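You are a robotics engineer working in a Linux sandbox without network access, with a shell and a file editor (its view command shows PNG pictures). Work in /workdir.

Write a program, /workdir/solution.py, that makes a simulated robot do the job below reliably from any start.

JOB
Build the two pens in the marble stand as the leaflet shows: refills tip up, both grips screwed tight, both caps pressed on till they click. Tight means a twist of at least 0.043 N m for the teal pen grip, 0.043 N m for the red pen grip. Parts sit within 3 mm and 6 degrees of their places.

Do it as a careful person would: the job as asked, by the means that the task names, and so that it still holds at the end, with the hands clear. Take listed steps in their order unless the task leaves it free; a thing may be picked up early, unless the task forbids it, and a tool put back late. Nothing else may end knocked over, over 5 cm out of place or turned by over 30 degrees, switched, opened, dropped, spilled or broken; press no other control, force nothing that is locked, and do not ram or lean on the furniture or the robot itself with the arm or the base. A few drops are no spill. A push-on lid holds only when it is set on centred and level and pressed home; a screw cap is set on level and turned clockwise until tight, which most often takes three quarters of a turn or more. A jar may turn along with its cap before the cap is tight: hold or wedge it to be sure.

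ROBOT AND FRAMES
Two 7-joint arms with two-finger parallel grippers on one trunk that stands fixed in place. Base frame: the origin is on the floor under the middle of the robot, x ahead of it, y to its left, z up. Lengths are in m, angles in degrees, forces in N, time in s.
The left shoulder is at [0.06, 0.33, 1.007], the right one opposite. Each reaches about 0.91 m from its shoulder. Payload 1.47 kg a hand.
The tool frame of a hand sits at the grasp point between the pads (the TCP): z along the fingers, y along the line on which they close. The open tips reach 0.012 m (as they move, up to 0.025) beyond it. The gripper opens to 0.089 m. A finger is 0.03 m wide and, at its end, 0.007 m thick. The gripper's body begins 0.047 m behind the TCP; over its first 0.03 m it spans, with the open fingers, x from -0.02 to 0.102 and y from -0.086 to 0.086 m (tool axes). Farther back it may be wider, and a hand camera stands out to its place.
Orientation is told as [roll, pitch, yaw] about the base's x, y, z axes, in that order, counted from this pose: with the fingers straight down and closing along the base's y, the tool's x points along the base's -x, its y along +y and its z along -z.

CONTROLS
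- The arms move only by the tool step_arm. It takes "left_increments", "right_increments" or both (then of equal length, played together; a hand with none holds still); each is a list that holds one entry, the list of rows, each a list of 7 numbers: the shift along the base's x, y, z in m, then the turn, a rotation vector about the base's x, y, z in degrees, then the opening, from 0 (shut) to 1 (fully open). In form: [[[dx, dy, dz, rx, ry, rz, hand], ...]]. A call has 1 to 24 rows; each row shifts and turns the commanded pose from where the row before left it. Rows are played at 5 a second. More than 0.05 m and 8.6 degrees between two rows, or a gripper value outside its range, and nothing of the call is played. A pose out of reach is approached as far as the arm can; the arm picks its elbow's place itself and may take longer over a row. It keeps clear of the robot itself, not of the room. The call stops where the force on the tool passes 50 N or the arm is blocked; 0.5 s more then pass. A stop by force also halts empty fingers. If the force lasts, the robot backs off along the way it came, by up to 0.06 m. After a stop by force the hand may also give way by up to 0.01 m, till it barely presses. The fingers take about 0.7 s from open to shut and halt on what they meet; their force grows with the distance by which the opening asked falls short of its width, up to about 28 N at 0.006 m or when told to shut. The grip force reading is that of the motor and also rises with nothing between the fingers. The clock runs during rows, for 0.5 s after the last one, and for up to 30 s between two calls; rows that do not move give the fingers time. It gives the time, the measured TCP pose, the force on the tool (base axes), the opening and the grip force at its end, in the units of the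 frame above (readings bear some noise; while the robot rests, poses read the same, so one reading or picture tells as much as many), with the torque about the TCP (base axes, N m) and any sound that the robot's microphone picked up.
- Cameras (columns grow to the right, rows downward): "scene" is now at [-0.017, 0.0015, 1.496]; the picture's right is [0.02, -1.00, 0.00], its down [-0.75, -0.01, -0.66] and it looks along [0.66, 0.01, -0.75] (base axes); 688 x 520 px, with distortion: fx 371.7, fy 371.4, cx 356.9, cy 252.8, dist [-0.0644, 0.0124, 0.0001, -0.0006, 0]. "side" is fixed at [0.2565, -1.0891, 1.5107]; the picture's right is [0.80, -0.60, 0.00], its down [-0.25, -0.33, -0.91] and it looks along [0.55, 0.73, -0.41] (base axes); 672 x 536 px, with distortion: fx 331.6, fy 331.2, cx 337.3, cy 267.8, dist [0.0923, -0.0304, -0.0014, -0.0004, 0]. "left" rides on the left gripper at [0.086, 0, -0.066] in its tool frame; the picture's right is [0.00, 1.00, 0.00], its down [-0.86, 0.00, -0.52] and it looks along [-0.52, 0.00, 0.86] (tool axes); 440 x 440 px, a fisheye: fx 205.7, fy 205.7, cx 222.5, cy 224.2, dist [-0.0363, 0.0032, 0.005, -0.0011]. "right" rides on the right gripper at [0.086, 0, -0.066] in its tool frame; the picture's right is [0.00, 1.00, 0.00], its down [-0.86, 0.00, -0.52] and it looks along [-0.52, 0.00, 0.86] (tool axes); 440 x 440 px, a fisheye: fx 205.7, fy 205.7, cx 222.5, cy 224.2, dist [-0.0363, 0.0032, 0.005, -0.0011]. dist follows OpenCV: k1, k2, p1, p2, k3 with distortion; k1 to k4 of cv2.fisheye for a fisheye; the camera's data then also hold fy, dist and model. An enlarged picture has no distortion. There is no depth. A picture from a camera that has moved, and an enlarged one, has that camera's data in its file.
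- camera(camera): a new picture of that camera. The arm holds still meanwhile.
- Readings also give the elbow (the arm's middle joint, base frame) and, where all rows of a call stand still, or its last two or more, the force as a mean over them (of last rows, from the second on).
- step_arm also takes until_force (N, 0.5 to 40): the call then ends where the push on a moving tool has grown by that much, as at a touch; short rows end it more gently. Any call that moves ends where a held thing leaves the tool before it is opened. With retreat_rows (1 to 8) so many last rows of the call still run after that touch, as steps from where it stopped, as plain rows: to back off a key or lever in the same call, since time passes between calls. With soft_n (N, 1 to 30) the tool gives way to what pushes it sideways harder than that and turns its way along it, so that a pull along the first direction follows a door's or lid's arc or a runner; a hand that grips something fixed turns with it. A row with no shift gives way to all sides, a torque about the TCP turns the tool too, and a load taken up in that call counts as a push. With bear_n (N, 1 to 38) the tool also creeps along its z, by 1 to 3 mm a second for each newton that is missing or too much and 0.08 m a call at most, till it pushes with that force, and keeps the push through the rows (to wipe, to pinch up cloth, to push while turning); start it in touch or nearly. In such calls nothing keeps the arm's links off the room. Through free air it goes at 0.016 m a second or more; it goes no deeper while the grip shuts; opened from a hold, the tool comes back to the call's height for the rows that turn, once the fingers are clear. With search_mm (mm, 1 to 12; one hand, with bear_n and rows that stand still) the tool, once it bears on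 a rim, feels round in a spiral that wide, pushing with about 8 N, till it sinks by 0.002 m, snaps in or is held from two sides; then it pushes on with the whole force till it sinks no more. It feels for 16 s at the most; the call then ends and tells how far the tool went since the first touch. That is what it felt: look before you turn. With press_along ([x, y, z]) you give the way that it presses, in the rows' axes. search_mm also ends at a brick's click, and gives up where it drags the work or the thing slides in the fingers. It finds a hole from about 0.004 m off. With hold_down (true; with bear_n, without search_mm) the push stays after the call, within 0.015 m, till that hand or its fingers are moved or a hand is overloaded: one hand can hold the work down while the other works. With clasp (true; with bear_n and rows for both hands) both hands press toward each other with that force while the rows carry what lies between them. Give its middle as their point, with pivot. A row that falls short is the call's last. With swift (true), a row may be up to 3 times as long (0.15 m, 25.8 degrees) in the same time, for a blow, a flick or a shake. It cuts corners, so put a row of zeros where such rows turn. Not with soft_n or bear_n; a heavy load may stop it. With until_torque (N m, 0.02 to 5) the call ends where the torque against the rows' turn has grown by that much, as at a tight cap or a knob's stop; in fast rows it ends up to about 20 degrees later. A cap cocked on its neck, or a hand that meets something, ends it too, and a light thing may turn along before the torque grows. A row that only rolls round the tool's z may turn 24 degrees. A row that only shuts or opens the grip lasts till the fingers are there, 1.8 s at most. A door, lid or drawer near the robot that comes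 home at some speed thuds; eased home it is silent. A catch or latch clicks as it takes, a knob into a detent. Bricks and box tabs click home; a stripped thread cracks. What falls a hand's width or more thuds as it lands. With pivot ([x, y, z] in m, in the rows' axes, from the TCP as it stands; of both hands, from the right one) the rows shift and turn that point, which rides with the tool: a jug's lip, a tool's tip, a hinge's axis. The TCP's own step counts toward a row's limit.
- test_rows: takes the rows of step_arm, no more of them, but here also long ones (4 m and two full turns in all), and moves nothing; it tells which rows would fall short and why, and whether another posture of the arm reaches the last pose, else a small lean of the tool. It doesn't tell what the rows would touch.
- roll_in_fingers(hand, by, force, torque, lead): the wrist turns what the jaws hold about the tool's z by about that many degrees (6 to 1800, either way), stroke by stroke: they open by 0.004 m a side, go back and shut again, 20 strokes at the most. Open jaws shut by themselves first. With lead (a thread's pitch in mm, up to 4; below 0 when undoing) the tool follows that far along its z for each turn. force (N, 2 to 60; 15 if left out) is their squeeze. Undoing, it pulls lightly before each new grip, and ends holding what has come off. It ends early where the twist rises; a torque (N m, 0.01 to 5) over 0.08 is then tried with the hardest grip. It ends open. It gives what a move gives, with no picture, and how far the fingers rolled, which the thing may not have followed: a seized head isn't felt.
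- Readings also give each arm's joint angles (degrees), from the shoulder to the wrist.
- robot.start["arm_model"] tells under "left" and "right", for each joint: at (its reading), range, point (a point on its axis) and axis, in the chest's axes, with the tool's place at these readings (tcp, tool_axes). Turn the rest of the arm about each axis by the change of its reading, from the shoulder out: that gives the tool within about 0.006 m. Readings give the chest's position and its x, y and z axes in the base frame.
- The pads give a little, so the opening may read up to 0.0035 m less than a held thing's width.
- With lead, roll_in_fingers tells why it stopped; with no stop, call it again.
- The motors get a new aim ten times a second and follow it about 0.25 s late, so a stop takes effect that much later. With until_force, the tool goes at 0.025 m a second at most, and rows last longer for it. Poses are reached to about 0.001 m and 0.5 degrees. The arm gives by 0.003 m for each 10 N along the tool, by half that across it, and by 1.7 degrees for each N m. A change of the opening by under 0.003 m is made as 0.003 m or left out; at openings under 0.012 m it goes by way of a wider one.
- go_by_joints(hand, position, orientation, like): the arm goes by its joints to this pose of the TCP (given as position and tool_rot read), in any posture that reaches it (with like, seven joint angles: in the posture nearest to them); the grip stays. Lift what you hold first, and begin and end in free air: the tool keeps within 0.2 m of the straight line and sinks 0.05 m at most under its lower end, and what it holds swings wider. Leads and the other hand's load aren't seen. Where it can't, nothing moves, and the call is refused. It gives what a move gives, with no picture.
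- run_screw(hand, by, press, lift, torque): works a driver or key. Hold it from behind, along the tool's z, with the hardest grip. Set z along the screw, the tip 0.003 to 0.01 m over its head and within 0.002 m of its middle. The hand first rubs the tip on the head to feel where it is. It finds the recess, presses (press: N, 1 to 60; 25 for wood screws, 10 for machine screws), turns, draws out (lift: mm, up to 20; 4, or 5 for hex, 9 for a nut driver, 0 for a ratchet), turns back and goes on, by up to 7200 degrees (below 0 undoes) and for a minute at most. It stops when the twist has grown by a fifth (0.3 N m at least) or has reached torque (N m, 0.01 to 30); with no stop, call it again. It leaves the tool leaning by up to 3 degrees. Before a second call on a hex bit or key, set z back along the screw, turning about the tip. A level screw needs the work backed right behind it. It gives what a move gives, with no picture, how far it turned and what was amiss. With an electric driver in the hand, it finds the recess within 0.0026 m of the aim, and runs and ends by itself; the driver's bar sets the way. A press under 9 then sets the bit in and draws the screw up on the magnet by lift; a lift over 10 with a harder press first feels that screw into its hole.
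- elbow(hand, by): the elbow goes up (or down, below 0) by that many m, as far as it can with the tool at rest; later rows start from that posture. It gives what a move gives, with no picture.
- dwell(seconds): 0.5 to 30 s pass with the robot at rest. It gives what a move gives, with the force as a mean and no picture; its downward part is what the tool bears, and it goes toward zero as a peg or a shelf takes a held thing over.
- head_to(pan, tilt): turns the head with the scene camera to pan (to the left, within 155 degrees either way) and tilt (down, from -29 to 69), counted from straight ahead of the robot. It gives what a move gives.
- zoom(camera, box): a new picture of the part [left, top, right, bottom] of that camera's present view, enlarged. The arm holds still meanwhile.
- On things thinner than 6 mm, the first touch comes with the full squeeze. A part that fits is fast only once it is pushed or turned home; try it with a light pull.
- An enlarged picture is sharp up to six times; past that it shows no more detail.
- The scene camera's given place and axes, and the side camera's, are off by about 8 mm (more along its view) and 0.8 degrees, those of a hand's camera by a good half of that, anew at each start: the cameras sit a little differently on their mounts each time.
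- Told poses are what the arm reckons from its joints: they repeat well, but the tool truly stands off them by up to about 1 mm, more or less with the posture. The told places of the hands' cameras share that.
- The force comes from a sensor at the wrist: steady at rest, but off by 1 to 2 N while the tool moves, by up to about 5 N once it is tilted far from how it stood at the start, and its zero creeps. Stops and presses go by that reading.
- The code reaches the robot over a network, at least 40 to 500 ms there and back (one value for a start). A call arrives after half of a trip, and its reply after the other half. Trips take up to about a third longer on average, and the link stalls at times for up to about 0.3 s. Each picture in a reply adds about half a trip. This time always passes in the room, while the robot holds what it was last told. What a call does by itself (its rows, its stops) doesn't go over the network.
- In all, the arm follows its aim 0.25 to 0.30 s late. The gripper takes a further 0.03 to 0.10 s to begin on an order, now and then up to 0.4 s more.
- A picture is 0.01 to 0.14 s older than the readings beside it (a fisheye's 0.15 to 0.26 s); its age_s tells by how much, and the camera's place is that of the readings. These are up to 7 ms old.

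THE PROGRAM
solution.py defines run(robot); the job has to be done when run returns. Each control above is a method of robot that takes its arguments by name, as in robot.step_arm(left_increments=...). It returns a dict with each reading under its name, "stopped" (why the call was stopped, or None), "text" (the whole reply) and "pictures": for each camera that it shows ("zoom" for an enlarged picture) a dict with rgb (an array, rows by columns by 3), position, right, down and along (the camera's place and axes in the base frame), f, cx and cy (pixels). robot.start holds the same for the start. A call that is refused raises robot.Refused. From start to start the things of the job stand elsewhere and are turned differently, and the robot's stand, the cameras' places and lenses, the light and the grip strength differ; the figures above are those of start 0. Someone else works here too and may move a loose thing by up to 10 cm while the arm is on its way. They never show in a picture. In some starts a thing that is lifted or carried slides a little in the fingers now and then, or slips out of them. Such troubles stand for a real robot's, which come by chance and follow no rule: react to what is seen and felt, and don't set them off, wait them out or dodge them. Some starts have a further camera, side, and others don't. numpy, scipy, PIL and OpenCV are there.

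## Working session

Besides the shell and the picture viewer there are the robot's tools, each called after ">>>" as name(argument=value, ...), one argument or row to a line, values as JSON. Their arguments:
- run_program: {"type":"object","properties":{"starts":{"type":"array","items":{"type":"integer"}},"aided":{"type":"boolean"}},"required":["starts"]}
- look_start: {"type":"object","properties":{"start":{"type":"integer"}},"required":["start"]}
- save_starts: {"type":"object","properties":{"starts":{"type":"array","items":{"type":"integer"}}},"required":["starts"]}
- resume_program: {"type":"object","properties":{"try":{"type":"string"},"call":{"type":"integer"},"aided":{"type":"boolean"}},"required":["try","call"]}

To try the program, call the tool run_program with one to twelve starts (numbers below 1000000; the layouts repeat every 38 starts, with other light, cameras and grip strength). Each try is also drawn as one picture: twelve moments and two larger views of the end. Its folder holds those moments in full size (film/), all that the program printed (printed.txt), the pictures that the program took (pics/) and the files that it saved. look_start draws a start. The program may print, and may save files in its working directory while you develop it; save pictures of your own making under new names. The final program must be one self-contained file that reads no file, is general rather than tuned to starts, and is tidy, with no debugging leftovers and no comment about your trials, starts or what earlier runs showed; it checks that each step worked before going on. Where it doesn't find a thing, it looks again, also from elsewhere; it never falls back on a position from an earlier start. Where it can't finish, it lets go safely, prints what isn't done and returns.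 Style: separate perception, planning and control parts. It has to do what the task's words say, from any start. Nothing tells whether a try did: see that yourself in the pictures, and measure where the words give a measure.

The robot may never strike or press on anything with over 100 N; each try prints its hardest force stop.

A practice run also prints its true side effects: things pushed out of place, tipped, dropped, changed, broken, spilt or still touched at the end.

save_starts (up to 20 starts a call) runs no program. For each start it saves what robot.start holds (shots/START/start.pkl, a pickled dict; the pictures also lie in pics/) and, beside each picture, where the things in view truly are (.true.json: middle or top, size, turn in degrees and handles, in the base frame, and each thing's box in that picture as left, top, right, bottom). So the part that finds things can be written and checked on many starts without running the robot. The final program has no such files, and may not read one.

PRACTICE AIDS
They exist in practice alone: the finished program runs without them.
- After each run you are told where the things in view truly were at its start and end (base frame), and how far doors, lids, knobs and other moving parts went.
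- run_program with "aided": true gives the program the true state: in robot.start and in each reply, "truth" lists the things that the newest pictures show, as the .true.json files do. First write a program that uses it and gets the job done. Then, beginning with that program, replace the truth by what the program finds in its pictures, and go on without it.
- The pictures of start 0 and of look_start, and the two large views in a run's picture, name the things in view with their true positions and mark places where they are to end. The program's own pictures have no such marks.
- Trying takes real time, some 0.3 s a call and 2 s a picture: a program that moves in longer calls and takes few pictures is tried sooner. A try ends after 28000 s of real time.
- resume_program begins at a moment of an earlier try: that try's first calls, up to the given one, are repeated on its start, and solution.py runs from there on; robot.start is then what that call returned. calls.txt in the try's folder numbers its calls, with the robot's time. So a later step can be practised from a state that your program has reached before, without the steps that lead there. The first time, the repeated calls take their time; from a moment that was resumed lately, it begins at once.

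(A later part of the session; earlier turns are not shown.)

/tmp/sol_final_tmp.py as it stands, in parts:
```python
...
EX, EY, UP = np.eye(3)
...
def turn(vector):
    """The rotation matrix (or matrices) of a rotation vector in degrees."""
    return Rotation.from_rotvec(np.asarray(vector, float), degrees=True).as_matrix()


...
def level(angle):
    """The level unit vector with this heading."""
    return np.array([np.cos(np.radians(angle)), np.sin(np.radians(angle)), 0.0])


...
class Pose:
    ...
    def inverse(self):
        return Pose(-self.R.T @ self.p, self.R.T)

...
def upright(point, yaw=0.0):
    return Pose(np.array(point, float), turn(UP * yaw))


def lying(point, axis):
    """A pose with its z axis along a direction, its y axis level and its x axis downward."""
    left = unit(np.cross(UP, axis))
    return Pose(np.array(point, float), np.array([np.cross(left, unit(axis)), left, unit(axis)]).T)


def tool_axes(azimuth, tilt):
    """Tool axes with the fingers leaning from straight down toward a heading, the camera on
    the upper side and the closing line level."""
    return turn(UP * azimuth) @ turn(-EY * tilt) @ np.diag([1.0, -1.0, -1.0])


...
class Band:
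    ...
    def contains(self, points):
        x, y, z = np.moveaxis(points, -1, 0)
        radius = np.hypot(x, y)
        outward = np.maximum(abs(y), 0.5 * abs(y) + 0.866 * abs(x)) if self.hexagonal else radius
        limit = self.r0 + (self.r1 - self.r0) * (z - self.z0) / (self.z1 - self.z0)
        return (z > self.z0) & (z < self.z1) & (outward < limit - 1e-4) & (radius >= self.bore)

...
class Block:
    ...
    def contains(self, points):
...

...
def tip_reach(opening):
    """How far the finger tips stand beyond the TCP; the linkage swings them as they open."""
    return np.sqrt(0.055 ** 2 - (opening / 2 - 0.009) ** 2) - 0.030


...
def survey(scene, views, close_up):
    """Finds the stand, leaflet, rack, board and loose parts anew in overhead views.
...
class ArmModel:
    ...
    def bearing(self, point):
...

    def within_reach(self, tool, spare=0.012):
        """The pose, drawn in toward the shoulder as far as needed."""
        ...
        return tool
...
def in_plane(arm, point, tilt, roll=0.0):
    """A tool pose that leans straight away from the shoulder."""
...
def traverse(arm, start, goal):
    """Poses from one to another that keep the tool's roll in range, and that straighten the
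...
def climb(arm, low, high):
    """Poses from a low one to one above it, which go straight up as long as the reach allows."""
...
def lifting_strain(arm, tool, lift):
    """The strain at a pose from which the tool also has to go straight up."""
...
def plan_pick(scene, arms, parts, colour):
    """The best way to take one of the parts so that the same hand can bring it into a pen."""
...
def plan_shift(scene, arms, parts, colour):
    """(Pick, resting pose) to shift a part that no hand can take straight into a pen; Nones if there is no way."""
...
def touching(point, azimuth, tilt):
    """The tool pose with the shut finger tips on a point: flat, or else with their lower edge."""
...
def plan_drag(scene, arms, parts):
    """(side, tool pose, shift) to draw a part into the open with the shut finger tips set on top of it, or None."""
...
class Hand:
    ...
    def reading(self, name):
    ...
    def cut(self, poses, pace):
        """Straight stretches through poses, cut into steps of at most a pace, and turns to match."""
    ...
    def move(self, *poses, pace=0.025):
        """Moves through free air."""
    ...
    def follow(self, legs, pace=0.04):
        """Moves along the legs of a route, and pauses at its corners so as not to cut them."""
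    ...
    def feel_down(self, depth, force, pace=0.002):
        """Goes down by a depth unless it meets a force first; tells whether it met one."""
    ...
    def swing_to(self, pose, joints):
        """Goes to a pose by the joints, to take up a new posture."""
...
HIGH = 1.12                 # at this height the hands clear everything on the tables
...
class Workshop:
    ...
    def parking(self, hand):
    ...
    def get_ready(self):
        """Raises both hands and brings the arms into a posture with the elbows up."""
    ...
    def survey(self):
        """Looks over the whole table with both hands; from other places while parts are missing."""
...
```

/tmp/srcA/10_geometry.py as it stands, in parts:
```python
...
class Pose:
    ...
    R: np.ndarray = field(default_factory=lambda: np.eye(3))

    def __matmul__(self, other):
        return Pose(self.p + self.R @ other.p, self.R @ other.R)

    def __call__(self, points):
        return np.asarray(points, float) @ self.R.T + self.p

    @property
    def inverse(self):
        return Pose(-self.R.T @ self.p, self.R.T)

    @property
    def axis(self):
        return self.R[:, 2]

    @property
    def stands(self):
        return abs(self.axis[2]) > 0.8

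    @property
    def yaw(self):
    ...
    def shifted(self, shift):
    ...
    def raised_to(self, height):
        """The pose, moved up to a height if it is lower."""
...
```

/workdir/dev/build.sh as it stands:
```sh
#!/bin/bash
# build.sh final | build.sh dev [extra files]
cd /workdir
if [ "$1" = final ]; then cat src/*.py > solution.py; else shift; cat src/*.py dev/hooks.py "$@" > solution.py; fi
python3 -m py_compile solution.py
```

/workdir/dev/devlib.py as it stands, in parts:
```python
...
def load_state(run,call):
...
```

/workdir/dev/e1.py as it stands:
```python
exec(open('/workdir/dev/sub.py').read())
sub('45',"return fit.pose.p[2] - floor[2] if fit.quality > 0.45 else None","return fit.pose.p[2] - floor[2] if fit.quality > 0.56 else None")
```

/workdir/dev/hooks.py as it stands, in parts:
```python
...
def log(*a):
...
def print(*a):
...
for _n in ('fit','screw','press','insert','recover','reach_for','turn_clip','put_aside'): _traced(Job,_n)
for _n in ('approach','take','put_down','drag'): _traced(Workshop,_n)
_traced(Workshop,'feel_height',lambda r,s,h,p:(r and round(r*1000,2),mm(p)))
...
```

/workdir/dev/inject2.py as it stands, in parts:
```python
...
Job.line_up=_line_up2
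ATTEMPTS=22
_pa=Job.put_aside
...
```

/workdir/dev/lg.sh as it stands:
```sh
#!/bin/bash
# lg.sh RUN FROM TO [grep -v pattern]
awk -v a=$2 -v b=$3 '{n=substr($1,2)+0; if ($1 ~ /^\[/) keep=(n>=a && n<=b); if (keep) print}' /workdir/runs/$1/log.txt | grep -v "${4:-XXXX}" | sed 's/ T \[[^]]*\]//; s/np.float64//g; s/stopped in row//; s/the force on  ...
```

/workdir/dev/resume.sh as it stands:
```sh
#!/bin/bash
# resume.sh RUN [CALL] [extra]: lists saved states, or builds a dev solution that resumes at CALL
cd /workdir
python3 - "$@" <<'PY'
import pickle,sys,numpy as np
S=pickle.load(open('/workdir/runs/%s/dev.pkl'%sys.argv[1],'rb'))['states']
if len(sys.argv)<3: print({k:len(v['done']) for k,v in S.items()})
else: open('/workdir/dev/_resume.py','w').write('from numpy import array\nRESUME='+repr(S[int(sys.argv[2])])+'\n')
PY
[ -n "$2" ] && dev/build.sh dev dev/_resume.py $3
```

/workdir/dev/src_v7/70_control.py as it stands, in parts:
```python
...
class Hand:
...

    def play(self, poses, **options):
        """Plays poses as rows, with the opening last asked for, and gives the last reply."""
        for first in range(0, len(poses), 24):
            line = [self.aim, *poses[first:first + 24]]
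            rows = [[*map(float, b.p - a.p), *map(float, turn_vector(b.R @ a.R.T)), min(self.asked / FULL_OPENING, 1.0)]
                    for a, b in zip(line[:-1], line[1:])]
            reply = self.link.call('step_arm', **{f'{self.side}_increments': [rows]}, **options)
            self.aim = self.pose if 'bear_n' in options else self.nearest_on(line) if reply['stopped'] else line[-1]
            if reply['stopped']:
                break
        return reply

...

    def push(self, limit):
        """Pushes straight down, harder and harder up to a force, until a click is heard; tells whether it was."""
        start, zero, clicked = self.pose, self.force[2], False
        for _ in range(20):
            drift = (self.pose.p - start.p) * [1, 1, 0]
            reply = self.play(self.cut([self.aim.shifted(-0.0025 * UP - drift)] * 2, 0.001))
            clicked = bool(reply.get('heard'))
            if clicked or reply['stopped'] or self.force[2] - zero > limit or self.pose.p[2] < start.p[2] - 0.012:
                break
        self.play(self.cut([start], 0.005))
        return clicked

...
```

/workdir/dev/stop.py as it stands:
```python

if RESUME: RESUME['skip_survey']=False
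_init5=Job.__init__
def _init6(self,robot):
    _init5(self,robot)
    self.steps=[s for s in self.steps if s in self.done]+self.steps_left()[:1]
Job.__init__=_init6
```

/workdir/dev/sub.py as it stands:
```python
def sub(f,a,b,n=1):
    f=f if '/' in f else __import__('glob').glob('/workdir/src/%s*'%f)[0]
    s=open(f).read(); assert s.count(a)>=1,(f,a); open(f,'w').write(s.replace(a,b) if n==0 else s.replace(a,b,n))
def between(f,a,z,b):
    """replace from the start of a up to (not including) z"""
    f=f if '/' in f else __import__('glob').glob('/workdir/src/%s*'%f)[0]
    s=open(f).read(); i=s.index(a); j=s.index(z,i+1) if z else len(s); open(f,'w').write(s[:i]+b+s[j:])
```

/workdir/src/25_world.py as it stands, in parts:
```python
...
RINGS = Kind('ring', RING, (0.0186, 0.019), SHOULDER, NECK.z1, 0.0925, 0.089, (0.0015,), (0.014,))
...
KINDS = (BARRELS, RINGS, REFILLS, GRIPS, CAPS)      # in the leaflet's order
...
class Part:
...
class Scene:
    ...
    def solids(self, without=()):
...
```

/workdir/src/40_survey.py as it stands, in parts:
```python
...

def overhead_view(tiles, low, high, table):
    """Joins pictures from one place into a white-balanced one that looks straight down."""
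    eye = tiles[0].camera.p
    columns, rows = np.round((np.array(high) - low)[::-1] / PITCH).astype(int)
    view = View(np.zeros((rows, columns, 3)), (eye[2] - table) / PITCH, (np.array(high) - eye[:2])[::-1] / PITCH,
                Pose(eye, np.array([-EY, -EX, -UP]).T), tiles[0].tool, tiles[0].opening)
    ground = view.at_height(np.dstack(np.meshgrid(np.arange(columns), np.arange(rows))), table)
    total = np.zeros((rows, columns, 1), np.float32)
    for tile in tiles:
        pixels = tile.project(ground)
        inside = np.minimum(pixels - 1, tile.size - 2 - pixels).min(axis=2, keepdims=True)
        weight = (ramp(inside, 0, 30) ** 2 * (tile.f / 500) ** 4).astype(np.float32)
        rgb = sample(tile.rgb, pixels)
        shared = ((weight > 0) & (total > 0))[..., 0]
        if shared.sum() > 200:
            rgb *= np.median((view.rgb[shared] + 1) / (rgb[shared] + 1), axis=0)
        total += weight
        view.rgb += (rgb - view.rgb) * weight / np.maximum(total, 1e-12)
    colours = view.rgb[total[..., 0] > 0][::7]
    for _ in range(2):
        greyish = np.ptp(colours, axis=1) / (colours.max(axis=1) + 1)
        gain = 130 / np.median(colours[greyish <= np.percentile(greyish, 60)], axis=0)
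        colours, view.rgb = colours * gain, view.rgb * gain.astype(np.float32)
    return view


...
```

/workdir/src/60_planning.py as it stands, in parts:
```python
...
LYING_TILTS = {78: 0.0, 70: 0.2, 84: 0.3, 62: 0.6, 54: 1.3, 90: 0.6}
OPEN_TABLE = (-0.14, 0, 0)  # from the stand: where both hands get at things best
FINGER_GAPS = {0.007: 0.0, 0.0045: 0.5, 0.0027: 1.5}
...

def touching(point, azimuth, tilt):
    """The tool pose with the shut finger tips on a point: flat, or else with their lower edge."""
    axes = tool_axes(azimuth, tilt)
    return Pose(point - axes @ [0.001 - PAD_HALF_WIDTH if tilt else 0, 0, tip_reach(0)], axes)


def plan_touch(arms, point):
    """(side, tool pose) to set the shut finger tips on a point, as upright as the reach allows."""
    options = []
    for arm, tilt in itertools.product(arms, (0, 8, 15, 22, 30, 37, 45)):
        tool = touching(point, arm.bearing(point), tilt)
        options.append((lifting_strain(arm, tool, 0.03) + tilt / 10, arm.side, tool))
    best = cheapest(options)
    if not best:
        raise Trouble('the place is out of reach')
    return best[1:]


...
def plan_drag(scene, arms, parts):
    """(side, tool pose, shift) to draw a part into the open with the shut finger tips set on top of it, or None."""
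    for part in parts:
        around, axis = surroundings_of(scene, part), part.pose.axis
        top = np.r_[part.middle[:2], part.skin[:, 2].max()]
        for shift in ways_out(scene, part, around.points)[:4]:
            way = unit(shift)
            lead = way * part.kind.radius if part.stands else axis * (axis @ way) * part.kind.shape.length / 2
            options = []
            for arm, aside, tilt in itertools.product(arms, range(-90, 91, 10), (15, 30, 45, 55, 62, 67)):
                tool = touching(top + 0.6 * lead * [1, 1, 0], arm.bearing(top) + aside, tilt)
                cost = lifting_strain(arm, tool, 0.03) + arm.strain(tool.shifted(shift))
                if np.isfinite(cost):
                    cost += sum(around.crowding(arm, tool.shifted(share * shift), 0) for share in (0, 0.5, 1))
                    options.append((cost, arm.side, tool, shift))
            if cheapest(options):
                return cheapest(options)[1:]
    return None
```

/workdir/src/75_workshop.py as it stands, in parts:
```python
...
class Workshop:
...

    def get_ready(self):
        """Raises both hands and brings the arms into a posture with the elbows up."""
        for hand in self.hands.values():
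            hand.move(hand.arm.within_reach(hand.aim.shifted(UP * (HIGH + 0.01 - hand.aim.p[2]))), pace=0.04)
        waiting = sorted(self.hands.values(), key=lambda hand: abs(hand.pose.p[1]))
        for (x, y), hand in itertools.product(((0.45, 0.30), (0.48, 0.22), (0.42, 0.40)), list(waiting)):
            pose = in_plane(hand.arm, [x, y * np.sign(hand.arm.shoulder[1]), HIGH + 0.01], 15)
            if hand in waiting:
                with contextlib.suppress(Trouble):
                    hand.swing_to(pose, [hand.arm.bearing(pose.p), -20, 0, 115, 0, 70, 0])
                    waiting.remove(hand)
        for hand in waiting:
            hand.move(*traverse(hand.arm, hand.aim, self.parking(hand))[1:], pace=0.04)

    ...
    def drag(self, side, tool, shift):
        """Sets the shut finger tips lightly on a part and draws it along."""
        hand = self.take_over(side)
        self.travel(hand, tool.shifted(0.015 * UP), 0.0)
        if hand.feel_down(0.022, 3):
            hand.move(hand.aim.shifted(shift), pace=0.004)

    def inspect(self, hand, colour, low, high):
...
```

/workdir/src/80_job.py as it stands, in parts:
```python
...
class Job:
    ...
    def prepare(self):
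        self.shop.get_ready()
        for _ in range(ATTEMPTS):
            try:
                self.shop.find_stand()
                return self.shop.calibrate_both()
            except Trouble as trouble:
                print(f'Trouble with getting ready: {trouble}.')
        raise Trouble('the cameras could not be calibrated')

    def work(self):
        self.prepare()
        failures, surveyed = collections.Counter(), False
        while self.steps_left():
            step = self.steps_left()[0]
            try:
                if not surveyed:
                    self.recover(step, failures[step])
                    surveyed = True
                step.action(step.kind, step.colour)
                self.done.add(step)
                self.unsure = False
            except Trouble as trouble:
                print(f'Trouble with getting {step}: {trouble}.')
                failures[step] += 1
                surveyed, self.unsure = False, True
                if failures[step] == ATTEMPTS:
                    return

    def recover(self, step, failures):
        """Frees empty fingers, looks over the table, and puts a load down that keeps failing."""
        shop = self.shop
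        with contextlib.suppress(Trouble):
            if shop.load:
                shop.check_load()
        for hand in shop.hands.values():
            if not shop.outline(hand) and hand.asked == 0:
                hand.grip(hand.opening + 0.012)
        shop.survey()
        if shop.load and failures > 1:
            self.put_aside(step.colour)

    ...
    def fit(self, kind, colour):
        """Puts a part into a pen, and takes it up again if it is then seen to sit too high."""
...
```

```bash
cd /workdir; W=190 dev/lg.sh 040_start304 638 684 ' fit[0-9]' | grep -v "^      " | head -50
```

```text
[638 1626] << find_on_pen (None,[])
[639 1628]    . l 3  [502.1,-4.4,930.4] F [0.2,0.3,-0.3] op 0.012 q [24,6,13,123,-2,31,1] 
[640 1628] << find_on_pen (None,[])
[641 1631]    . l 5  [495.3,125.1,930.3] F [0.4,-0.1,-0.1] op 0.012 q [18,-7,7,138,2,28,-2] 
[642 1631] << find_on_pen (None,[])
[642 1631] << plan_pick ('right','tilt',45,'held',[-15.6,0.0,27.5],'gap',0.007,'az',0)
[642 1631] >> approach right
[643 1642]    . l 21  [358.9,460.7,1120.4] F [0.1,-1.3,0.0] op 0.012 q [-5,-40,-12,129,-9,79,9] 
[644 1643]    . l 2  [360.2,459.9,1120.2] F [-0.1,-0.7,0.3] op 0.012 q [-5,-40,-12,128,-9,79,9] 
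[645 1647]    . r 15  [600.7,-48.6,1119.6] F [0.8,-0.6,-0.3] op 0.0329 q [-117,0,150,108,-39,38,57] 
[646 1650]    . r 9  [600.5,-49.2,929.4] F [0.7,-0.5,-0.6] op 0.0329 q [-115,-16,141,121,-61,14,86] 
[647 1650] << refind ([609.5,-48.9,744.1],[('brass ring',[609.0,-50.0,744.0],-9.0,0)])
[648 1653]    . r 7  [601.4,-46.9,788.5] F [0.6,-0.5,-0.2] op 0.0329 q [-98,-58,113,112,-78,-20,133] 
[649 1655]    . r 2  [601.5,-48.7,788.5] F [0.9,-0.5,-0.4] op 0.0329 q [-97,-60,112,113,-76,-22,131] 
[650 1655] << refind ([609.4,-48.6,744.0],[('brass ring',[609.0,-50.0,744.0],-9.0,0)])
[650 1655] << still_possible True
[650 1655] >> take right
[651 1657]    . r 2  [601.6,-48.8,788.5] F [0.8,-0.3,-0.5] op 0.0329 q [-97,-60,112,113,-76,-22,131] 
[652 1658]    . r 4 {'until_force': 3} [600.9,-48.7,774.9] F [0.9,-0.4,-0.5] op 0.0329 q [-97,-63,111,113,-70,-24,129] 
[653 1660]    . r 2  [600.9,-48.6,773.8] F [0.9,-0.6,-0.3] op 0.0329 q [-97,-64,111,114,-70,-24,129] 
[654 1662]    . r 9 {'until_force': 3} [600.8,-48.8,768.9] F [0.7,-0.5,0.4] op 0.0329 q [-97,-65,111,114,-69,-24,128] {'stopped': ' 9 (right hand): FORCE
[655 1664]    . r 2  [600.9,-48.5,770.4] F [1.0,-0.4,0.0] op 0.0329 q [-97,-64,111,114,-69,-24,129] 
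[656 1665]    . r 2  [600.9,-48.5,770.5] F [0.9,-0.4,0.1] op 0.0187 q [-97,-64,111,114,-69,-24,129] 
[657 1668]    . r 7  [600.9,-48.6,795.9] F [0.9,-0.7,-0.6] op 0.0187 q [-98,-56,113,113,-78,-19,131] 
[657 1668] >> insert teal
[658 1674]    . r 24  [599.3,-35.8,836.2] F [0.8,-0.9,-0.3] op 0.0187 q [-120,-65,111,72,-111,-60,149] 
[659 1676]    . r 24  [590.7,13.4,835.9] F [0.7,-1.2,-0.3] op 0.0187 q [-110,-89,78,68,-89,-73,175] 
[660 1678]    . r 6  [592.7,13.4,835.7] F [0.7,-0.7,-0.1] op 0.0187 q [-110,-88,80,67,-91,-72,175] 
[661 1679]    . r 10  [592.5,13.2,835.8] F [0.9,-0.5,-0.2] op 0.0187 q [-110,-88,80,67,-91,-72,175] 
[661 1679] !!! Trouble with getting the teal pen's ring put in place: the right hand did not arrive: it fell short.
[661 1679] >> recover  
[662 1684]    . r 24  [519.8,-174.3,921.7] F [0.8,-0.8,-0.4] op 0.0187 q [-108,-63,83,107,-103,-78,124] 
[663 1688]    . r 15  [520.2,-174.5,1060.6] F [1.0,-0.7,-0.4] op 0.0187 q [-112,-48,82,84,-119,-86,138] 
[664 1690]    . r elbow {'by': 0.10753137111355014} [520.3,-174.4,1060.7] F [0.8,-0.9,-0.2] op 0.0187 q [-133,-20,139,79,-163,-68,168] 
[665 1694]    . l 12  [520.1,144.6,1119.8] F [0.5,0.1,-0.1] op 0.012 q [16,-11,5,109,1,64,-1] 
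[666 1696]    . l 4  [519.9,145.1,1060.5] F [0.1,-0.2,0.1] op 0.012 q [16,-11,5,119,2,54,-1] 
[678 1696] << survey 
[678 1696] >> fit ring teal
[678 1696] >> insert teal
[679 1728]    . r 24  [542.1,-112.4,1059.8] F [0.9,-0.6,0.0] op 0.0187 q [-116,-66,71,63,-111,-95,175] 
[680 1730]    . r 17  [541.8,-110.8,1059.4] F [1.1,-0.4,-0.2] op 0.0187 q [-116,-66,71,64,-111,-94,176] 
[681 1731]    . r 17  [542.6,-110.3,1058.7] F [1.0,-0.3,-0.2] op 0.0187 q [-115,-67,69,65,-110,-94,175] 
[681 1731] !!! Trouble with getting the teal pen's ring put in place: the right hand did not arrive: it fell short.
[681 1731] >> recover  
[682 1735]    . r 18  [600.7,-235.6,1058.5] F [0.8,-0.5,-0.3] op 0.0187 q [-140,-54,92,59,-113,-91,149] 
[683 1737]    . r 2  [599.2,-233.7,1058.6] F [1.0,-0.8,-0.3] op 0.0187 q [-139,-54,92,59,-113,-91,149] 
[684 1739]    . r elbow {'by': 0.132756426858049} [599.2,-233.6,1058.6] F [0.8,-0.6,-0.3] op 0.0187 q [-139,-54,92,59,-113,-91,149] 
```

```bash
cd /workdir; cat src/50_kinematics.py
```

```text
# ======================================================================================
# Planning: the arms' reach and postures
# ======================================================================================

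@dataclass
class Posture:
    """How an arm stands for a tool pose when its elbow is up."""
    elbow: np.ndarray
    wrist: np.ndarray
    stretch: float          # from the shoulder to the wrist
    bend: float             # of the wrist, downward
    twist: float            # of the forearm
    roll: float             # of the tool


class ArmModel:
    """The geometry of one arm, from the model that the robot tells."""

    def __init__(self, start, side):
        model = start['arm_model'][side]
        chest = Pose(np.array(start['chest position'], float), np.array(start['chest axes'], float).T)
        points = chest(model['point'])
        self.side = side
        self.shoulder, elbow, wrist = points[1], points[3], points[5]
        self.upper, self.fore = np.linalg.norm(elbow - self.shoulder), np.linalg.norm(wrist - elbow)
        self.crook = 90 - abs(angle_between(chest.R @ model['axis'][4], wrist - elbow) - 90)
        wrist = (chest @ Pose(np.array(model['tcp']), np.array(model['tool_axes']).T)).inverse(wrist)
        self.wrist_back, self.wrist_offset = -wrist[2], np.hypot(*wrist[:2])

    def spare_reach(self, tool):
        """By how much the arm is short of full stretch at a tool pose."""
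        shoulder = tool.inverse(self.shoulder)
        stretch = np.hypot(shoulder[2] + self.wrist_back, np.hypot(*shoulder[:2]) - self.wrist_offset)
        return self.upper + self.fore - stretch

    def bearing(self, point):
        return heading(point - self.shoulder)

    def within_reach(self, tool, spare=0.012):
        """The pose, drawn in toward the shoulder as far as needed."""
        for _ in range(4):
            tool = tool.shifted(min(self.spare_reach(tool) - spare, 0) * level(self.bearing(tool.p)))
        return tool

    def posture(self, tool):
        back = tool.at(-self.wrist_back)
        outward = level(self.bearing(tool.p))
        for _ in range(4):
            wrist = back - self.wrist_offset * outward
            stretch = np.linalg.norm(wrist - self.shoulder)
            along, across = (wrist - self.shoulder) / stretch, level(self.bearing(wrist) + 90)
            out = min((self.upper ** 2 - self.fore ** 2 + stretch ** 2) / (2 * stretch), self.upper)
            elbow = self.shoulder + out * along + np.sqrt(self.upper ** 2 - out ** 2) * np.cross(along, across)
            forearm = turn(across * self.crook) @ unit(wrist - elbow)
            hinge = unit(np.cross(forearm, tool.axis) + 1e-6 * across)
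            sign = np.sign(hinge @ across)
            outward = sign * np.cross(tool.axis, hinge)
        return Posture(elbow, wrist, stretch, sign * angle_between(forearm, tool.axis),
                       angle_between(sign * hinge, across), angle_between(outward, tool.R[:, 0]))

    def strain(self, tool):
        """How awkward a tool pose is for the arm: near 0 when easy, infinite when ruled out."""
        spare = self.spare_reach(tool)
        if spare < 0.006:
            return np.inf
        posture = self.posture(tool)
        if posture.stretch < 0.22 or posture.roll > 160 or posture.twist > 75:
            return np.inf
        return float(3 * ramp(-spare, -0.035, 0) ** 2 + 3 * ramp(-posture.stretch, -0.33, -0.22) ** 2
                     + 2 * ramp(-abs(posture.bend), -22, 0) + (posture.twist / 50) ** 2 + (posture.roll / 150) ** 2)
```

```bash
cd /workdir; grep -E "^\[[0-9]+ [0-9]+\]    \. r " runs/040_start304/log.txt | sed -E 's/ F \[.*q \[/ q[/; s/\{.*\} \[/[/; s/\] \{.*/]/; s/    \. r//; s/, /,/g' | awk '{n=substr($1,2)+0; if (n>=225 && n<=646) print}' | cut -c1-90 | head -75
```

```text
[232 546] 16  [602.8,0.2,1119.7] q[-85,-46,109,81,-25,65,87] 
[233 549] 14  [602.5,0.1,786.0] q[-91,-73,124,89,-19,47,113] 
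[234 552] 12 [602.6,0.3,771.3] q[-91,-75,124,88,-18,46,113]
[235 556] 13  [557.7,-0.2,771.0] q[-84,-72,124,96,-17,46,116] 
[236 557] 2  [557.8,0.0,770.9] q[-84,-72,124,96,-17,46,116] 
[237 563] 24  [525.0,-149.2,1060.6] q[-72,33,114,115,-48,71,45] 
[238 565] 3  [519.6,-173.2,1059.9] q[-76,43,116,118,-49,71,35] 
[239 567] elbow [519.3,-173.6,1059.4] q[-119,16,142,121,-14,55,10] 
[256 610] 15  [359.0,-458.7,1120.1] q[-149,50,149,127,-29,87,29] 
[257 612] elbow [359.7,-458.5,1120.3] q[-170,43,159,128,-18,81,17] 
[272 656] 11  [600.0,-233.5,1120.1] q[-125,1,135,98,0,64,1] 
[273 658] 5  [599.6,-234.1,1040.3] q[-122,0,132,111,0,51,0] 
[288 696] 16  [359.2,-458.7,1120.5] q[-148,50,149,127,-30,88,30] 
[289 697] elbow [359.3,-458.5,1120.6] q[-168,43,158,128,-18,81,18] 
[300 728] 16  [602.8,0.7,1119.8] q[-106,-30,148,79,-53,77,100] 
[301 732] 14  [602.1,0.6,786.5] q[-110,-57,152,87,-54,60,130] 
[302 733] 2  [603.7,-1.7,786.8] q[-110,-57,152,87,-54,59,130] 
[303 736] 12 [603.7,-1.1,771.5] q[-110,-59,152,86,-53,58,131]
[304 740] 13  [558.2,-0.7,771.9] q[-105,-55,152,94,-54,60,135] 
[305 741] 2  [557.9,-1.1,771.4] q[-105,-55,152,94,-54,60,136] 
[306 747] 24  [438.1,-133.9,1019.2] q[-103,31,140,135,-34,56,32] 
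[307 748] 2  [429.0,-143.4,1020.0] q[-102,37,137,137,-33,57,26] 
[308 750] elbow [429.1,-143.2,1019.9] q[-131,28,160,139,-13,50,10] 
[326 798] 17  [359.2,-459.4,1119.9] q[-148,50,148,127,-30,88,30] 
[327 800] elbow [359.4,-458.9,1120.0] q[-169,43,159,128,-18,81,18] 
[336 830] 15  [601.1,-59.9,1120.2] q[-81,15,107,129,-17,-5,0] 
[337 834] 14  [601.6,-59.9,787.4] q[-14,56,39,130,-6,-52,-36] 
[338 838] 12 [601.6,-60.0,771.9] q[-13,58,38,128,-7,-53,-36]
[339 841] 13  [559.0,-44.4,771.5] q[-9,57,38,134,-3,-60,-36] 
[340 843] 2  [559.3,-44.5,771.5] q[-9,57,38,134,-3,-60,-36] 
[341 849] 24  [519.8,-174.1,1058.9] q[43,-14,-22,121,-7,54,5] 
[342 850] 1  [520.2,-173.9,1059.4] q[43,-14,-22,121,-7,54,5] 
[359 893] 15  [359.5,-459.7,1119.7] q[18,-45,-25,128,-22,83,22] 
[360 895] elbow [360.4,-458.8,1119.5] q[-3,-40,-13,129,-10,79,10] 
[375 938] 11  [600.1,-233.8,1120.0] q[14,0,-4,98,0,64,0] 
[376 940] 5  [599.9,-233.9,1039.0] q[14,0,-4,111,1,51,0] 
[391 981] 16  [359.2,-459.2,1119.5] q[-3,-40,-13,129,-11,79,11] 
[407 1026] 11  [429.8,-143.6,1119.4] q[21,-27,4,123,3,65,-2] 
[408 1029] 6  [429.6,-143.5,1020.0] q[21,-26,5,139,3,49,-2] 
[427 1070] 17  [359.5,-459.2,1119.8] q[-3,-40,-13,128,-10,79,10] 
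[443 1115] 11  [519.7,-173.3,1119.8] q[17,-13,2,111,1,63,-1] 
[444 1117] 4  [519.6,-173.5,1059.8] q[17,-13,2,121,1,54,-1] 
[459 1155] 15  [359.0,-458.8,1119.5] q[-4,-40,-13,129,-10,79,10] 
[474 1195] 11  [598.9,-233.7,1119.2] q[13,-1,-3,98,0,64,0] 
[475 1197] 5  [599.4,-233.9,1039.3] q[13,0,-3,111,0,51,0] 
[490 1234] 16  [358.7,-458.7,1119.7] q[-4,-40,-13,129,-10,79,10] 
[491 1236] 2  [360.2,-459.5,1120.0] q[-4,-40,-13,128,-10,79,10] 
[501 1265] 16  [603.6,4.1,1119.8] q[25,33,41,76,-85,100,107] 
[502 1267] 2  [602.3,3.1,1120.1] q[25,32,41,76,-85,100,107] 
[503 1270] 14  [601.9,3.5,785.8] q[29,59,32,84,-94,91,137] 
[504 1274] 12 [603.0,3.5,770.7] q[30,61,31,83,-95,90,138]
[505 1277] 13  [557.0,2.6,770.8] q[31,57,32,91,-92,93,143] 
[506 1279] 2  [557.2,2.5,770.7] q[31,57,32,91,-92,93,143] 
[507 1284] 24  [446.3,-123.5,1020.4] q[8,-22,22,135,-1,48,11] 
[508 1286] 3  [429.3,-144.0,1019.5] q[13,-27,12,139,8,49,-7] 
[525 1330] 17  [359.1,-459.3,1119.6] q[-13,-39,-6,129,-5,78,5] 
[541 1377] 11  [519.2,-173.5,1119.2] q[7,-13,11,111,3,64,-2] 
[542 1378] 4  [519.5,-173.9,1059.7] q[7,-13,11,120,3,54,-3] 
[557 1417] 15  [358.9,-459.0,1119.6] q[-13,-39,-7,129,-5,78,5] 
[568 1444] 15  [602.0,-48.6,1119.8] q[-8,0,41,108,-39,38,57] 
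[569 1447] 9  [601.5,-48.7,929.5] q[-2,16,34,118,-81,28,96] 
[571 1450] 7  [601.9,-48.3,788.2] q[3,35,30,115,-110,34,122] 
[573 1461] 7  [601.7,-48.4,929.9] q[-3,16,35,118,-81,29,96] 
[574 1465] 14  [599.8,-12.2,929.9] q[-19,24,50,116,-155,16,139] 
[575 1466] 2  [600.4,-13.5,930.3] q[-20,24,50,116,-155,16,139] 
[576 1468] elbow [600.7,-13.7,929.2] q[-15,22,46,116,-158,15,143] 
[577 1470] 7  [600.4,-14.1,787.4] q[-11,42,41,117,-170,34,145] 
[578 1473] 12 [601.3,-13.3,772.1] q[-10,45,40,117,-171,35,145]
[579 1477] 13  [555.1,-13.9,771.9] q[-12,40,43,126,-170,41,146] 
[580 1478] 2  [555.2,-13.9,771.8] q[-12,40,43,126,-170,41,146] 
[581 1484] 24  [593.1,-202.8,1040.4] q[-68,35,99,109,-44,64,29] 
[582 1486] 2  [599.4,-235.2,1040.1] q[-71,36,99,108,-45,65,30] 
[583 1488] elbow [599.7,-234.3,1040.4] q[-79,9,92,111,-12,52,8] 
[601 1532] 16  [359.3,-459.2,1119.7] q[-138,55,145,126,-36,93,36] 
[602 1534] elbow [359.8,-458.9,1119.9] q[-169,43,159,128,-18,81,18] 
```

```bash
cd /workdir; cat > dev/a54.py <<'E'
import re,sys,glob,numpy as np
# range of the joints per run
for pre in sys.argv[1:]:
  for d in sorted(glob.glob('runs/%s*'%pre)):
    try: L=open(d+'/log.txt').read()
    except Exception: continue
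    out=[]
    for s in 'lr':
        q=np.array([eval(m.group(2)) for m in re.finditer(r"\[(\d+) \d+\]    \. %s .* q (\[[^\]]*\])"%s,L) if int(m.group(1))>12])
        out.append('%s q1 %d q3 %d q5 %d q7 %d'%(s,*abs(q).max(0)[[0,2,4,6]]))
    if any(int(v)>t for o in out for v,t in zip(o.split()[2::2],(75,75,110,165))): print(d[5:],*out)
E
python dev/a54.py 027 028 033 034 035; python - <<'E'
import pickle
s=pickle.load(open('/workdir/runs/035_start304/dev.pkl','rb'))['states']; print(s[50]['start']['arm_model']['right']['range'])
E
```

```text
027_start164 l q1 96 q3 124 q5 175 q7 136 r q1 52 q3 32 q5 24 q7 89
027_start165 l q1 57 q3 94 q5 175 q7 148 r q1 44 q3 24 q5 27 q7 120
027_start179 l q1 172 q3 160 q5 57 q7 132 r q1 65 q3 41 q5 23 q7 70
028_start195 l q1 91 q3 52 q5 89 q7 56 r q1 48 q3 26 q5 22 q7 63
033_start225 l q1 171 q3 164 q5 176 q7 94 r q1 38 q3 30 q5 27 q7 115
033_start226 l q1 171 q3 167 q5 58 q7 134 r q1 47 q3 24 q5 29 q7 88
034_start263 l q1 171 q3 160 q5 175 q7 131 r q1 70 q3 36 q5 31 q7 129
034_start279 l q1 58 q3 95 q5 104 q7 132 r q1 42 q3 23 q5 21 q7 56
035_start316 l q1 107 q3 138 q5 163 q7 134 r q1 70 q3 40 q5 27 q7 96
035_start327 l q1 68 q3 56 q5 54 q7 87 r q1 36 q3 52 q5 162 q7 140
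[[-175.0, 175.0], [-116.0, 118.0], [-175.0, 175.0], [-3.0, 181.0], [-175.0, 175.0], [-95.0, 178.0], [-175.0, 175.0]]
```

```bash
cd /workdir; cat > /tmp/e.py <<'E'
exec(open('dev/sub.py').read())
sub('75',"""        if hand.feel_down(0.022, 3):
            hand.move(hand.aim.shifted(shift), pace=0.004)
""","""        if hand.feel_down(0.022, 3):
            hand.wipe(shift)
""")
sub('70','''    def push(self, limit):''','''    def wipe(self, shift):
        """Moves level while it bears lightly on what it touches."""
        self.play([self.aim] * 3 + self.cut([self.aim.shifted(shift)], 0.003), bear_n=4, press_along=[0, 0, -1])

    def push(self, limit):''')
sub('70','''    def play(self, poses, **options):''','''    @property
    def wound_up(self):
        """Whether the upper arm or the forearm has turned over, toward the end of its range."""
        return abs(self.reading('joint angles')[[2, 4]]).max() > 90

    def play(self, poses, **options):''')
between('75','    def get_ready','    def overhead','''    def get_ready(self, hands):
        """Raises hands and brings their arms into a posture with the elbows up."""
        for hand in hands:
            with contextlib.suppress(Trouble):
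                hand.follow([climb(hand.arm, hand.aim, hand.arm.within_reach(hand.aim.raised_to(HIGH + 0.01)))])
        waiting = sorted(hands, key=lambda hand: abs(hand.pose.p[1]))
        for (x, y), hand in itertools.product(((0.45, 0.30), (0.48, 0.22), (0.42, 0.40)), list(waiting)):
            pose = in_plane(hand.arm, [x, y * np.sign(hand.arm.shoulder[1]), HIGH + 0.01], 15)
            if hand in waiting and hand.pose.p[2] > HIGH - 0.02:
                with contextlib.suppress(Trouble):
                    hand.swing_to(pose, [hand.arm.bearing(pose.p), -20, 0, 115, 0, 70, 0])
                    waiting.remove(hand)
        for hand in waiting:
            hand.move(*traverse(hand.arm, hand.aim, self.parking(hand))[1:], pace=0.04)

    def unwind(self):
        self.get_ready([hand for hand in self.hands.values() if hand.wound_up])

''')
sub('80',"        self.shop.get_ready()\n","        self.shop.get_ready(self.shop.hands.values())\n")
sub('80',"""                    surveyed = True
""","""                    surveyed = True
                self.shop.unwind()
""")
sub('80',"""        shop.survey()
""","""        shop.unwind()
        shop.survey()
""")
E
python /tmp/e.py; grep -n "def raised_to" -A3 src/10_geometry.py
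```

```text
99:    def raised_to(self, height):
100-        """The pose, moved up to a height if it is lower."""
101-        return self.shifted(UP * max(height - self.p[2], 0))
102-
```

```bash
cd /workdir; python - <<'E'
exec(open('dev/sub.py').read())
sub('dev/hooks.py',"for _n in ('approach','take','put_down','drag')","for _n in ('approach','take','put_down','drag')")
sub('dev/inject2.py',"ATTEMPTS=22","ATTEMPTS=16")
E
cat dev/stop.py dev/inject2.py > /tmp/x.py; dev/resume.sh 035_start304 115 /tmp/x.py
cat > dev/a55.sh <<'E'
#!/bin/bash
grep -E "None $2 \[|$2 \[.* ax |plan_drag|INJ|cannot inj|!!!|go_by_j|bear_n': 4|refused" /workdir/runs/$1/log.txt | grep -v " fit[0-9]" | sed -E 's/Trouble with getting the//; s/ T \[[^]]*\]//; s/, /,/g' | cut -c1-${W:-140}
E
chmod +x dev/a55.sh
```

```text
(no output)
```

>>> resume_program(
  try="035_start304",
  call=115,
  aided=true,
)

```text
start 304: the program ran to its end; ended at 1582 s after 515 calls; force stops 0; side effects: none; picture: runs/041_start304/film.png
truly, at the start (base frame, m): teal pen barrel middle [0.647, 0.185, 0.794], turned -74.0 degrees; brass ring middle [0.533, -0.129, 0.744], turned 146.0 degrees; pen refill middle [0.579, 0.22, 0.809], turned -74.0 degrees; red pen barrel middle [0.632, 0.235, 0.794], turned -74.0 degrees; brass ring middle [0.572, -0.035, 0.744], turned -120.0 degrees; pen refill middle [0.594, 0.17, 0.809], turned -74.0 degrees; teal pen grip middle [0.527, 0.205, 0.78], turned -74.0 degrees; teal pen cap middle [0.568, 0.054, 0.748], turned -172.0 degrees; red pen grip middle [0.541, 0.155, 0.78], turned -74.0 degrees; red pen cap middle [0.548, -0.079, 0.748], turned -82.0 degrees; peg board middle [0.62, -0.2, 0.752], turned -90.0 degrees; marble pen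 stand middle [0.67, -0.015, 0.76], turned -90.0 degrees; barrel rack middle [0.587, 0.195, 0.754], turned -74.0 degrees
truly, at the end (base frame, m): teal pen barrel middle [0.67, 0.03, 0.796], turned -90.0 degrees; brass ring middle [0.741, -0.014, 0.744], turned -163.0 degrees; pen refill middle [0.579, 0.22, 0.809], turned -74.0 degrees; red pen barrel middle [0.67, -0.06, 0.796], turned -150.0 degrees; brass ring middle [0.666, 0.08, 0.744], turned 68.0 degrees; pen refill middle [0.594, 0.17, 0.809], turned -74.0 degrees; teal pen grip middle [0.527, 0.205, 0.78], turned -74.0 degrees; teal pen cap middle [0.568, 0.054, 0.748], turned -172.0 degrees; red pen grip middle [0.541, 0.155, 0.78], turned -74.0 degrees; red pen cap middle [0.548, -0.079, 0.748], turned -82.0 degrees; leaflet middle [0.546, 0.68, 0.873], turned 90.0 degrees
[152] Trouble with getting the teal pen's ring put in place: injected at -0.052 0.0 from 0.034.
[199] Trouble with getting the teal pen's ring put in place: injected at -0.054 -0.05 from 0.034.
[231] Trouble with getting the teal pen's ring put in place: the part had to be drawn into the open first.
[282] Trouble with getting the teal pen's ring put in place: injected at 0.0 0.097 from 0.034.
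[312] Trouble with getting the teal pen's ring put in place: the part had to be drawn into the open first.
[366] Trouble with getting the teal pen's ring put in place: injected at 0.055 0.0 from 0.098.
[393] Trouble with getting the teal pen's ring put in place: no hand can get at the part.
[419] Trouble with getting the teal pen's ring put in place: no hand can get at the part.
[445] Trouble with getting the teal pen's ring put in place: no hand can get at the part.
[470] Trouble with getting the teal pen's ring put in place: no hand can get at the part.
[499] Trouble with getting the teal pen's ring put in place: no hand can get at the part.
[525] Trouble with getting the teal pen's ring put in place: no hand can get at the part.
[551] Trouble with getting the teal pen's ring put in place: no hand can get at the part.
[578] Trouble with getting the teal pen's ring put in place: no hand can get at the part.
[603] Trouble with getting the teal pen's ring put in place: no hand can get at the part.
[628] Trouble with getting the teal pen's ring put in place: no hand can get at the part.
[630] Not done: the teal pen's ring put in place.
clock 1581.4 calls 630
```

```bash
cd /workdir; dev/a55.sh 041_start304 ring | head -40
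```

```text
      None ring [572.2,-35.2,744.2] ax [0. 0. 1.]
      None ring [532.6,-128.4,744.2] ax [0. 0. 1.]
[150 335] INJECTED -0.052 0.0 0.034
[152 338] !!!  teal pen's ring put in place: injected at -0.052 0.0 from 0.034.
      None ring [620.2,-15.0,744.2] ax [0. 0. 1.]
      None ring [572.7,-34.8,744.2] ax [0. 0. 1.]
[197 451] INJECTED -0.054 -0.05 0.034
[199 454] !!!  teal pen's ring put in place: injected at -0.054 -0.05 from 0.034.
      None ring [617.8,-64.5,744.2] ax [0. 0. 1.]
      None ring [619.8,-15.3,744.2] ax [0. 0. 1.]
[226 515] << plan_drag ('left',[601.8,-52.6,772.8],62,[-34.5,28.9,0.0])
[231 543]    . l 18 {'bear_n': 4,'press_along': [0,0,-1]} [568.8,-26.0,772.3] F [1.7,1.5,5.1] op 0.0 q [53,53,-22,124,-5,-58,20] 
[231 543] !!!  teal pen's ring put in place: the part had to be drawn into the open first.
      None ring [587.1,-39.9,744.2] ax [0. 0. 1.]
      None ring [619.4,-15.1,744.2] ax [0. 0. 1.]
[280 657] INJECTED 0.0 0.097 0.034
[282 660] !!!  teal pen's ring put in place: injected at 0.0 0.097 from 0.034.
      None ring [620.2,-15.0,744.2] ax [0. 0. 1.]
      None ring [666.8,78.9,744.2] ax [0. 0. 1.]
[308 717] << plan_drag ('left',[603.9,-5.4,772.8],62,[-45.0,0.0,0.0])
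[312 738]    . l 19 {'bear_n': 4,'press_along': [0,0,-1]} [561.1,-5.8,764.5] F [3.8,2.5,3.6] op 0.0 q [28,51,-1,126,-14,-60,1] 
[312 738] !!!  teal pen's ring put in place: the part had to be drawn into the open first.
      None ring [666.4,80.1,744.2] ax [0. 0. 1.]
      None ring [606.9,-14.8,749.5] ax [-1.  0.  0.]
[364 871] INJECTED 0.055 0.0 0.098
[366 874] !!!  teal pen's ring put in place: injected at 0.055 0.0 from 0.098.
      None ring [742.1,-13.4,744.2] ax [0. 0. 1.]
      None ring [666.6,80.2,744.2] ax [0. 0. 1.]
[393 939] << plan_drag None
[393 939] !!!  teal pen's ring put in place: no hand can get at the part.
      None ring [741.5,-14.8,744.2] ax [0. 0. 1.]
      None ring [666.6,78.9,744.2] ax [0. 0. 1.]
[419 1011] << plan_drag None
[419 1011] !!!  teal pen's ring put in place: no hand can get at the part.
      None ring [667.8,80.4,744.2] ax [0. 0. 1.]
      None ring [742.2,-13.4,744.2] ax [0. 0. 1.]
[445 1081] << plan_drag None
[445 1081] !!!  teal pen's ring put in place: no hand can get at the part.
      None ring [740.8,-14.8,744.2] ax [0. 0. 1.]
      None ring [666.7,79.9,744.2] ax [0. 0. 1.]
```

```bash
cd /workdir; cat dev/t_drag.py; grep -n "def load_state" -A12 dev/devlib.py; dev/resume.sh 041_start304
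```

```text
exec(open('/workdir/dev/devlib.py').read())
import time
for run,call,kind,mid,ax in (('035_start304',200,RINGS,None,None),('035_start337',200,RINGS,None,None),('035_start341',200,RINGS,None,None),('035_start310',228,RINGS,None,None),
    ('035_start335',250,RINGS,None,None),('035_start327',700,CAPS,None,None),('034_start263',1000,CAPS,None,None),('034_start266',700,CAPS,(.567,.029,.764),-1),('034_start283',545,CAPS,None,None),('034_start273',700,CAPS,None,None),('034_start267',700,CAPS,None,None)):
    sc,arms=load_state(run,call)
    if mid: sc.loose.append(Part(kind,'teal',Pose(np.array(mid)+.024*UP,turn(180*EX))))
    for p in [p for p in sc.loose if p.kind is kind]:
        t0=time.time(); d=plan_drag(sc,arms,[p]); t1=time.time()
        print(run[-3:],(sc.stand.inverse(p.middle)*1e3).round(),p.pose.axis.round(2),'pick',bool(plan_pick(sc,arms,[p],'red')),'shift',bool(plan_shift(sc,arms,[p],'red')[0]),'drag',d and (d[0],round(angle_between(d[1].axis,-UP)),round(heading(d[1].axis)),round(heading(d[2]))),'%.0fs'%(t1-t0))
64:def load_state(run,call):
65-    o=pickle.load(open('/workdir/runs/%s/dev.pkl'%run,'rb')); R=o['states'][max(k for k in o['states'] if k<=call)]
66-    P=lambda p:p and Pose(np.array(p[0]),np.array(p[1])); PP=lambda q:Part(KINDS[q[0]],q[1],P(q[2])); s=Scene()
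67-    for n,p in R['fix'].items(): setattr(s,n,P(p))
68-    s.loose=[PP(q) for q in R['loose']]; s.pens={c:[PP(q) for q in R['pens'][c]] for c in COLOURS}
69-    return s,[ArmModel(R['start'],k) for k in SIDES]
{115: 2, 152: 2, 199: 2, 231: 2, 282: 2, 312: 2, 366: 2, 393: 2, 419: 2, 445: 2, 470: 2, 499: 2, 525: 2, 551: 2, 578: 2, 603: 2, 630: 2}
```

```bash
cd /workdir; cat > /tmp/e.py <<'E'
exec(open('dev/sub.py').read())
between('60','def touching','def plan_touch','''def touching(point, axes):
    """The tool pose with the lowest face, edge or corner of the shut finger tips on a point."""
    corners = np.array([(x, y, tip_reach(0)) for x in (-0.015, 0.015) for y in (-0.006, 0.006)]) @ axes.T
    return Pose(point - corners[corners[:, 2] < corners[:, 2].min() + 0.0005].mean(axis=0), axes)


''')
sub('60',"touching(point, arm.bearing(point), tilt)","touching(point, tool_axes(arm.bearing(point), tilt))")
between('60',"            for arm, aside, tilt in itertools.product(arms, range(-90","                cost = lifting_strain(arm, tool, 0.03) + arm","""            for arm, aside, tilt, roll in itertools.product(arms, range(-90, 91, 15), DRAGGING_TILTS, DRAGGING_ROLLS):
                axes = tool_axes(arm.bearing(top) + aside, tilt) @ turn(roll * UP)
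                tool = touching(top + 0.6 * lead * [1, 1, 0], axes)
""")
sub('60',"OPEN_TABLE =","DRAGGING_TILTS = (15, 25, 35, 45, 55, 62, 67)\nDRAGGING_ROLLS = (0, 30, -30, 60, -60, 80, -80, 110, -110)\nOPEN_TABLE =")
E
python /tmp/e.py; cat > dev/t_map.py <<'E'
# t_map.py RUN call kind : which places round the stand have a pick (P), shift (S), drag (D) or nothing (.)
exec(open('/workdir/dev/devlib.py').read())
from multiprocessing import Pool
import time
sc,arms=load_state(sys.argv[1],int(sys.argv[2])); kind=next(k for k in KINDS if k.name==sys.argv[3])
sc.loose=[p for p in sc.loose if p.kind is not kind]
def work(a):
    x,y,yaw=a
    if kind is RINGS: pose=sc.stand@upright([x,y,0])
    else: pose=lying(sc.stand([x,y,kind.radius])-level(yaw)*kind.shape.length/2,level(yaw))
    p=Part(kind,'red' if kind.coloured else None,pose)
    if any(s.contains(q.inverse(p.skin+.001*UP)).any() for s,q in sc.solids()) or (sc.leaflet and sc.leaflet.inverse(p.skin)[:,0].max()>0): return '#'
    s=copy.copy(sc); s.loose=sc.loose+[p]
    return 'P' if plan_pick(s,arms,[p],'red') else 'S' if plan_shift(s,arms,[p],'red')[0] else 'D' if plan_drag(s,arms,[p]) else '.'
r=kind.radius+.001
xs=[.04+r+.02,.04+r,.025,0,-.025,-.04-r,-.04-r-.01]; ys=[.085+r+.02,.085+r+.008,.085+r,.045,0,-.045,-.085-r,-.085-r-.008,-.085-r-.02]
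print('stand',sc.stand.p.round(2),'leaflet',sc.stand.inverse(sc.leaflet.p).round(2),'rack',sc.stand.inverse(sc.rack.p).round(2),'board',sc.board and sc.stand.inverse(sc.board.p).round(2))
t0=time.time(); yaw=float(sys.argv[4]) if len(sys.argv)>4 else 0
R=Pool(2).map(work,[(x,y,yaw) for x in xs for y in ys],1)
for i in range(len(xs)): print(' '.join(R[i*len(ys):(i+1)*len(ys)]))
print(round(time.time()-t0),'s')
E
timeout 570 python dev/t_map.py 041_start304 152 ring
```

```text
stand [ 0.67 -0.01  0.74] leaflet [0.12 0.02 0.  ] rack [-0.08  0.21  0.  ] board [-0.05 -0.18  0.  ]
P P P D D D D D P
P P D D . . D P P
P D D # # # D D P
P D D # # # D D P
P D D # # # D D P
P P D D D D P P P
P P P D P P P P P
158 s
```

```bash
cd /workdir; sed -i 's/^PLACES=.*/PLACES=[(0.0,0.097),(0.0,-0.099),(-0.052,0.06),(0.03,0.097),(0.055,0.0)]/; s/ATTEMPTS=16/ATTEMPTS=14/' dev/inject2.py; cat dev/stop.py dev/inject2.py > /tmp/x.py; dev/resume.sh 035_start304 136 /tmp/x.py
```

```text
(no output)
```

>>> resume_program(
  try="035_start304",
  call=136,
  aided=true,
)

```text
start 304: the program ran to its end; ended at 1736 s after 560 calls; force stops 0; side effects: none; picture: runs/042_start304/film.png
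truly, at the start (base frame, m): teal pen barrel middle [0.647, 0.185, 0.794], turned -74.0 degrees; brass ring middle [0.533, -0.129, 0.744], turned 146.0 degrees; pen refill middle [0.579, 0.22, 0.809], turned -74.0 degrees; red pen barrel middle [0.632, 0.235, 0.794], turned -74.0 degrees; brass ring middle [0.572, -0.035, 0.744], turned -120.0 degrees; pen refill middle [0.594, 0.17, 0.809], turned -74.0 degrees; teal pen grip middle [0.527, 0.205, 0.78], turned -74.0 degrees; teal pen cap middle [0.568, 0.054, 0.748], turned -172.0 degrees; red pen grip middle [0.541, 0.155, 0.78], turned -74.0 degrees; red pen cap middle [0.548, -0.079, 0.748], turned -82.0 degrees; peg board middle [0.62, -0.2, 0.752], turned -90.0 degrees; marble pen stand middle [0.67, -0.015, 0.76], turned -90.0 degrees; barrel rack middle [0.587, 0.195, 0.754], turned -74.0 degrees
truly, at the end (base frame, m): teal pen barrel middle [0.67, 0.03, 0.796], turned -90.0 degrees; brass ring middle [0.67, 0.03, 0.84], turned 166.0 degrees; pen refill middle [0.579, 0.22, 0.809], turned -74.0 degrees; red pen barrel middle [0.67, -0.06, 0.796], turned -150.0 degrees; brass ring middle [0.725, -0.016, 0.744], turned -20.0 degrees; pen refill middle [0.594, 0.17, 0.809], turned -74.0 degrees; teal pen grip middle [0.527, 0.205, 0.78], turned -74.0 degrees; teal pen cap middle [0.568, 0.054, 0.748], turned -172.0 degrees; red pen grip middle [0.541, 0.155, 0.78], turned -74.0 degrees; red pen cap middle [0.548, -0.079, 0.748], turned -82.0 degrees; leaflet middle [0.546, 0.68, 0.873], turned 90.0 degrees
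[168] Trouble with getting the red pen's ring put in place: injected at 0.0 0.097 from 0.034.
[197] Trouble with getting the red pen's ring put in place: the part had to be drawn into the open first.
[237] Trouble with getting the red pen's ring put in place: the part had to be drawn into the open first.
[281] Trouble with getting the red pen's ring put in place: injected at 0.0 -0.099 from 0.030.
[325] Trouble with getting the red pen's ring put in place: the ring is not where it was.
[360] Trouble with getting the red pen's ring put in place: the part had to be drawn into the open first.
[409] Trouble with getting the red pen's ring put in place: the part had to be drawn into the open first.
[451] Trouble with getting the red pen's ring put in place: the part had to be drawn into the open first.
[494] Trouble with getting the red pen's ring put in place: injected at -0.052 0.06 from 0.038.
[524] Trouble with getting the red pen's ring put in place: the part had to be drawn into the open first.
[565] Trouble with getting the red pen's ring put in place: the part had to be drawn into the open first.
[607] Trouble with getting the red pen's ring put in place: injected at 0.03 0.097 from 0.046.
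[637] Trouble with getting the red pen's ring put in place: the part had to be drawn into the open first.
[693] Trouble with getting the red pen's ring put in place: injected at 0.055 0.0 from 0.098.
[696] Not done: the red pen's ring put in place.
clock 1736.3 calls 696
```

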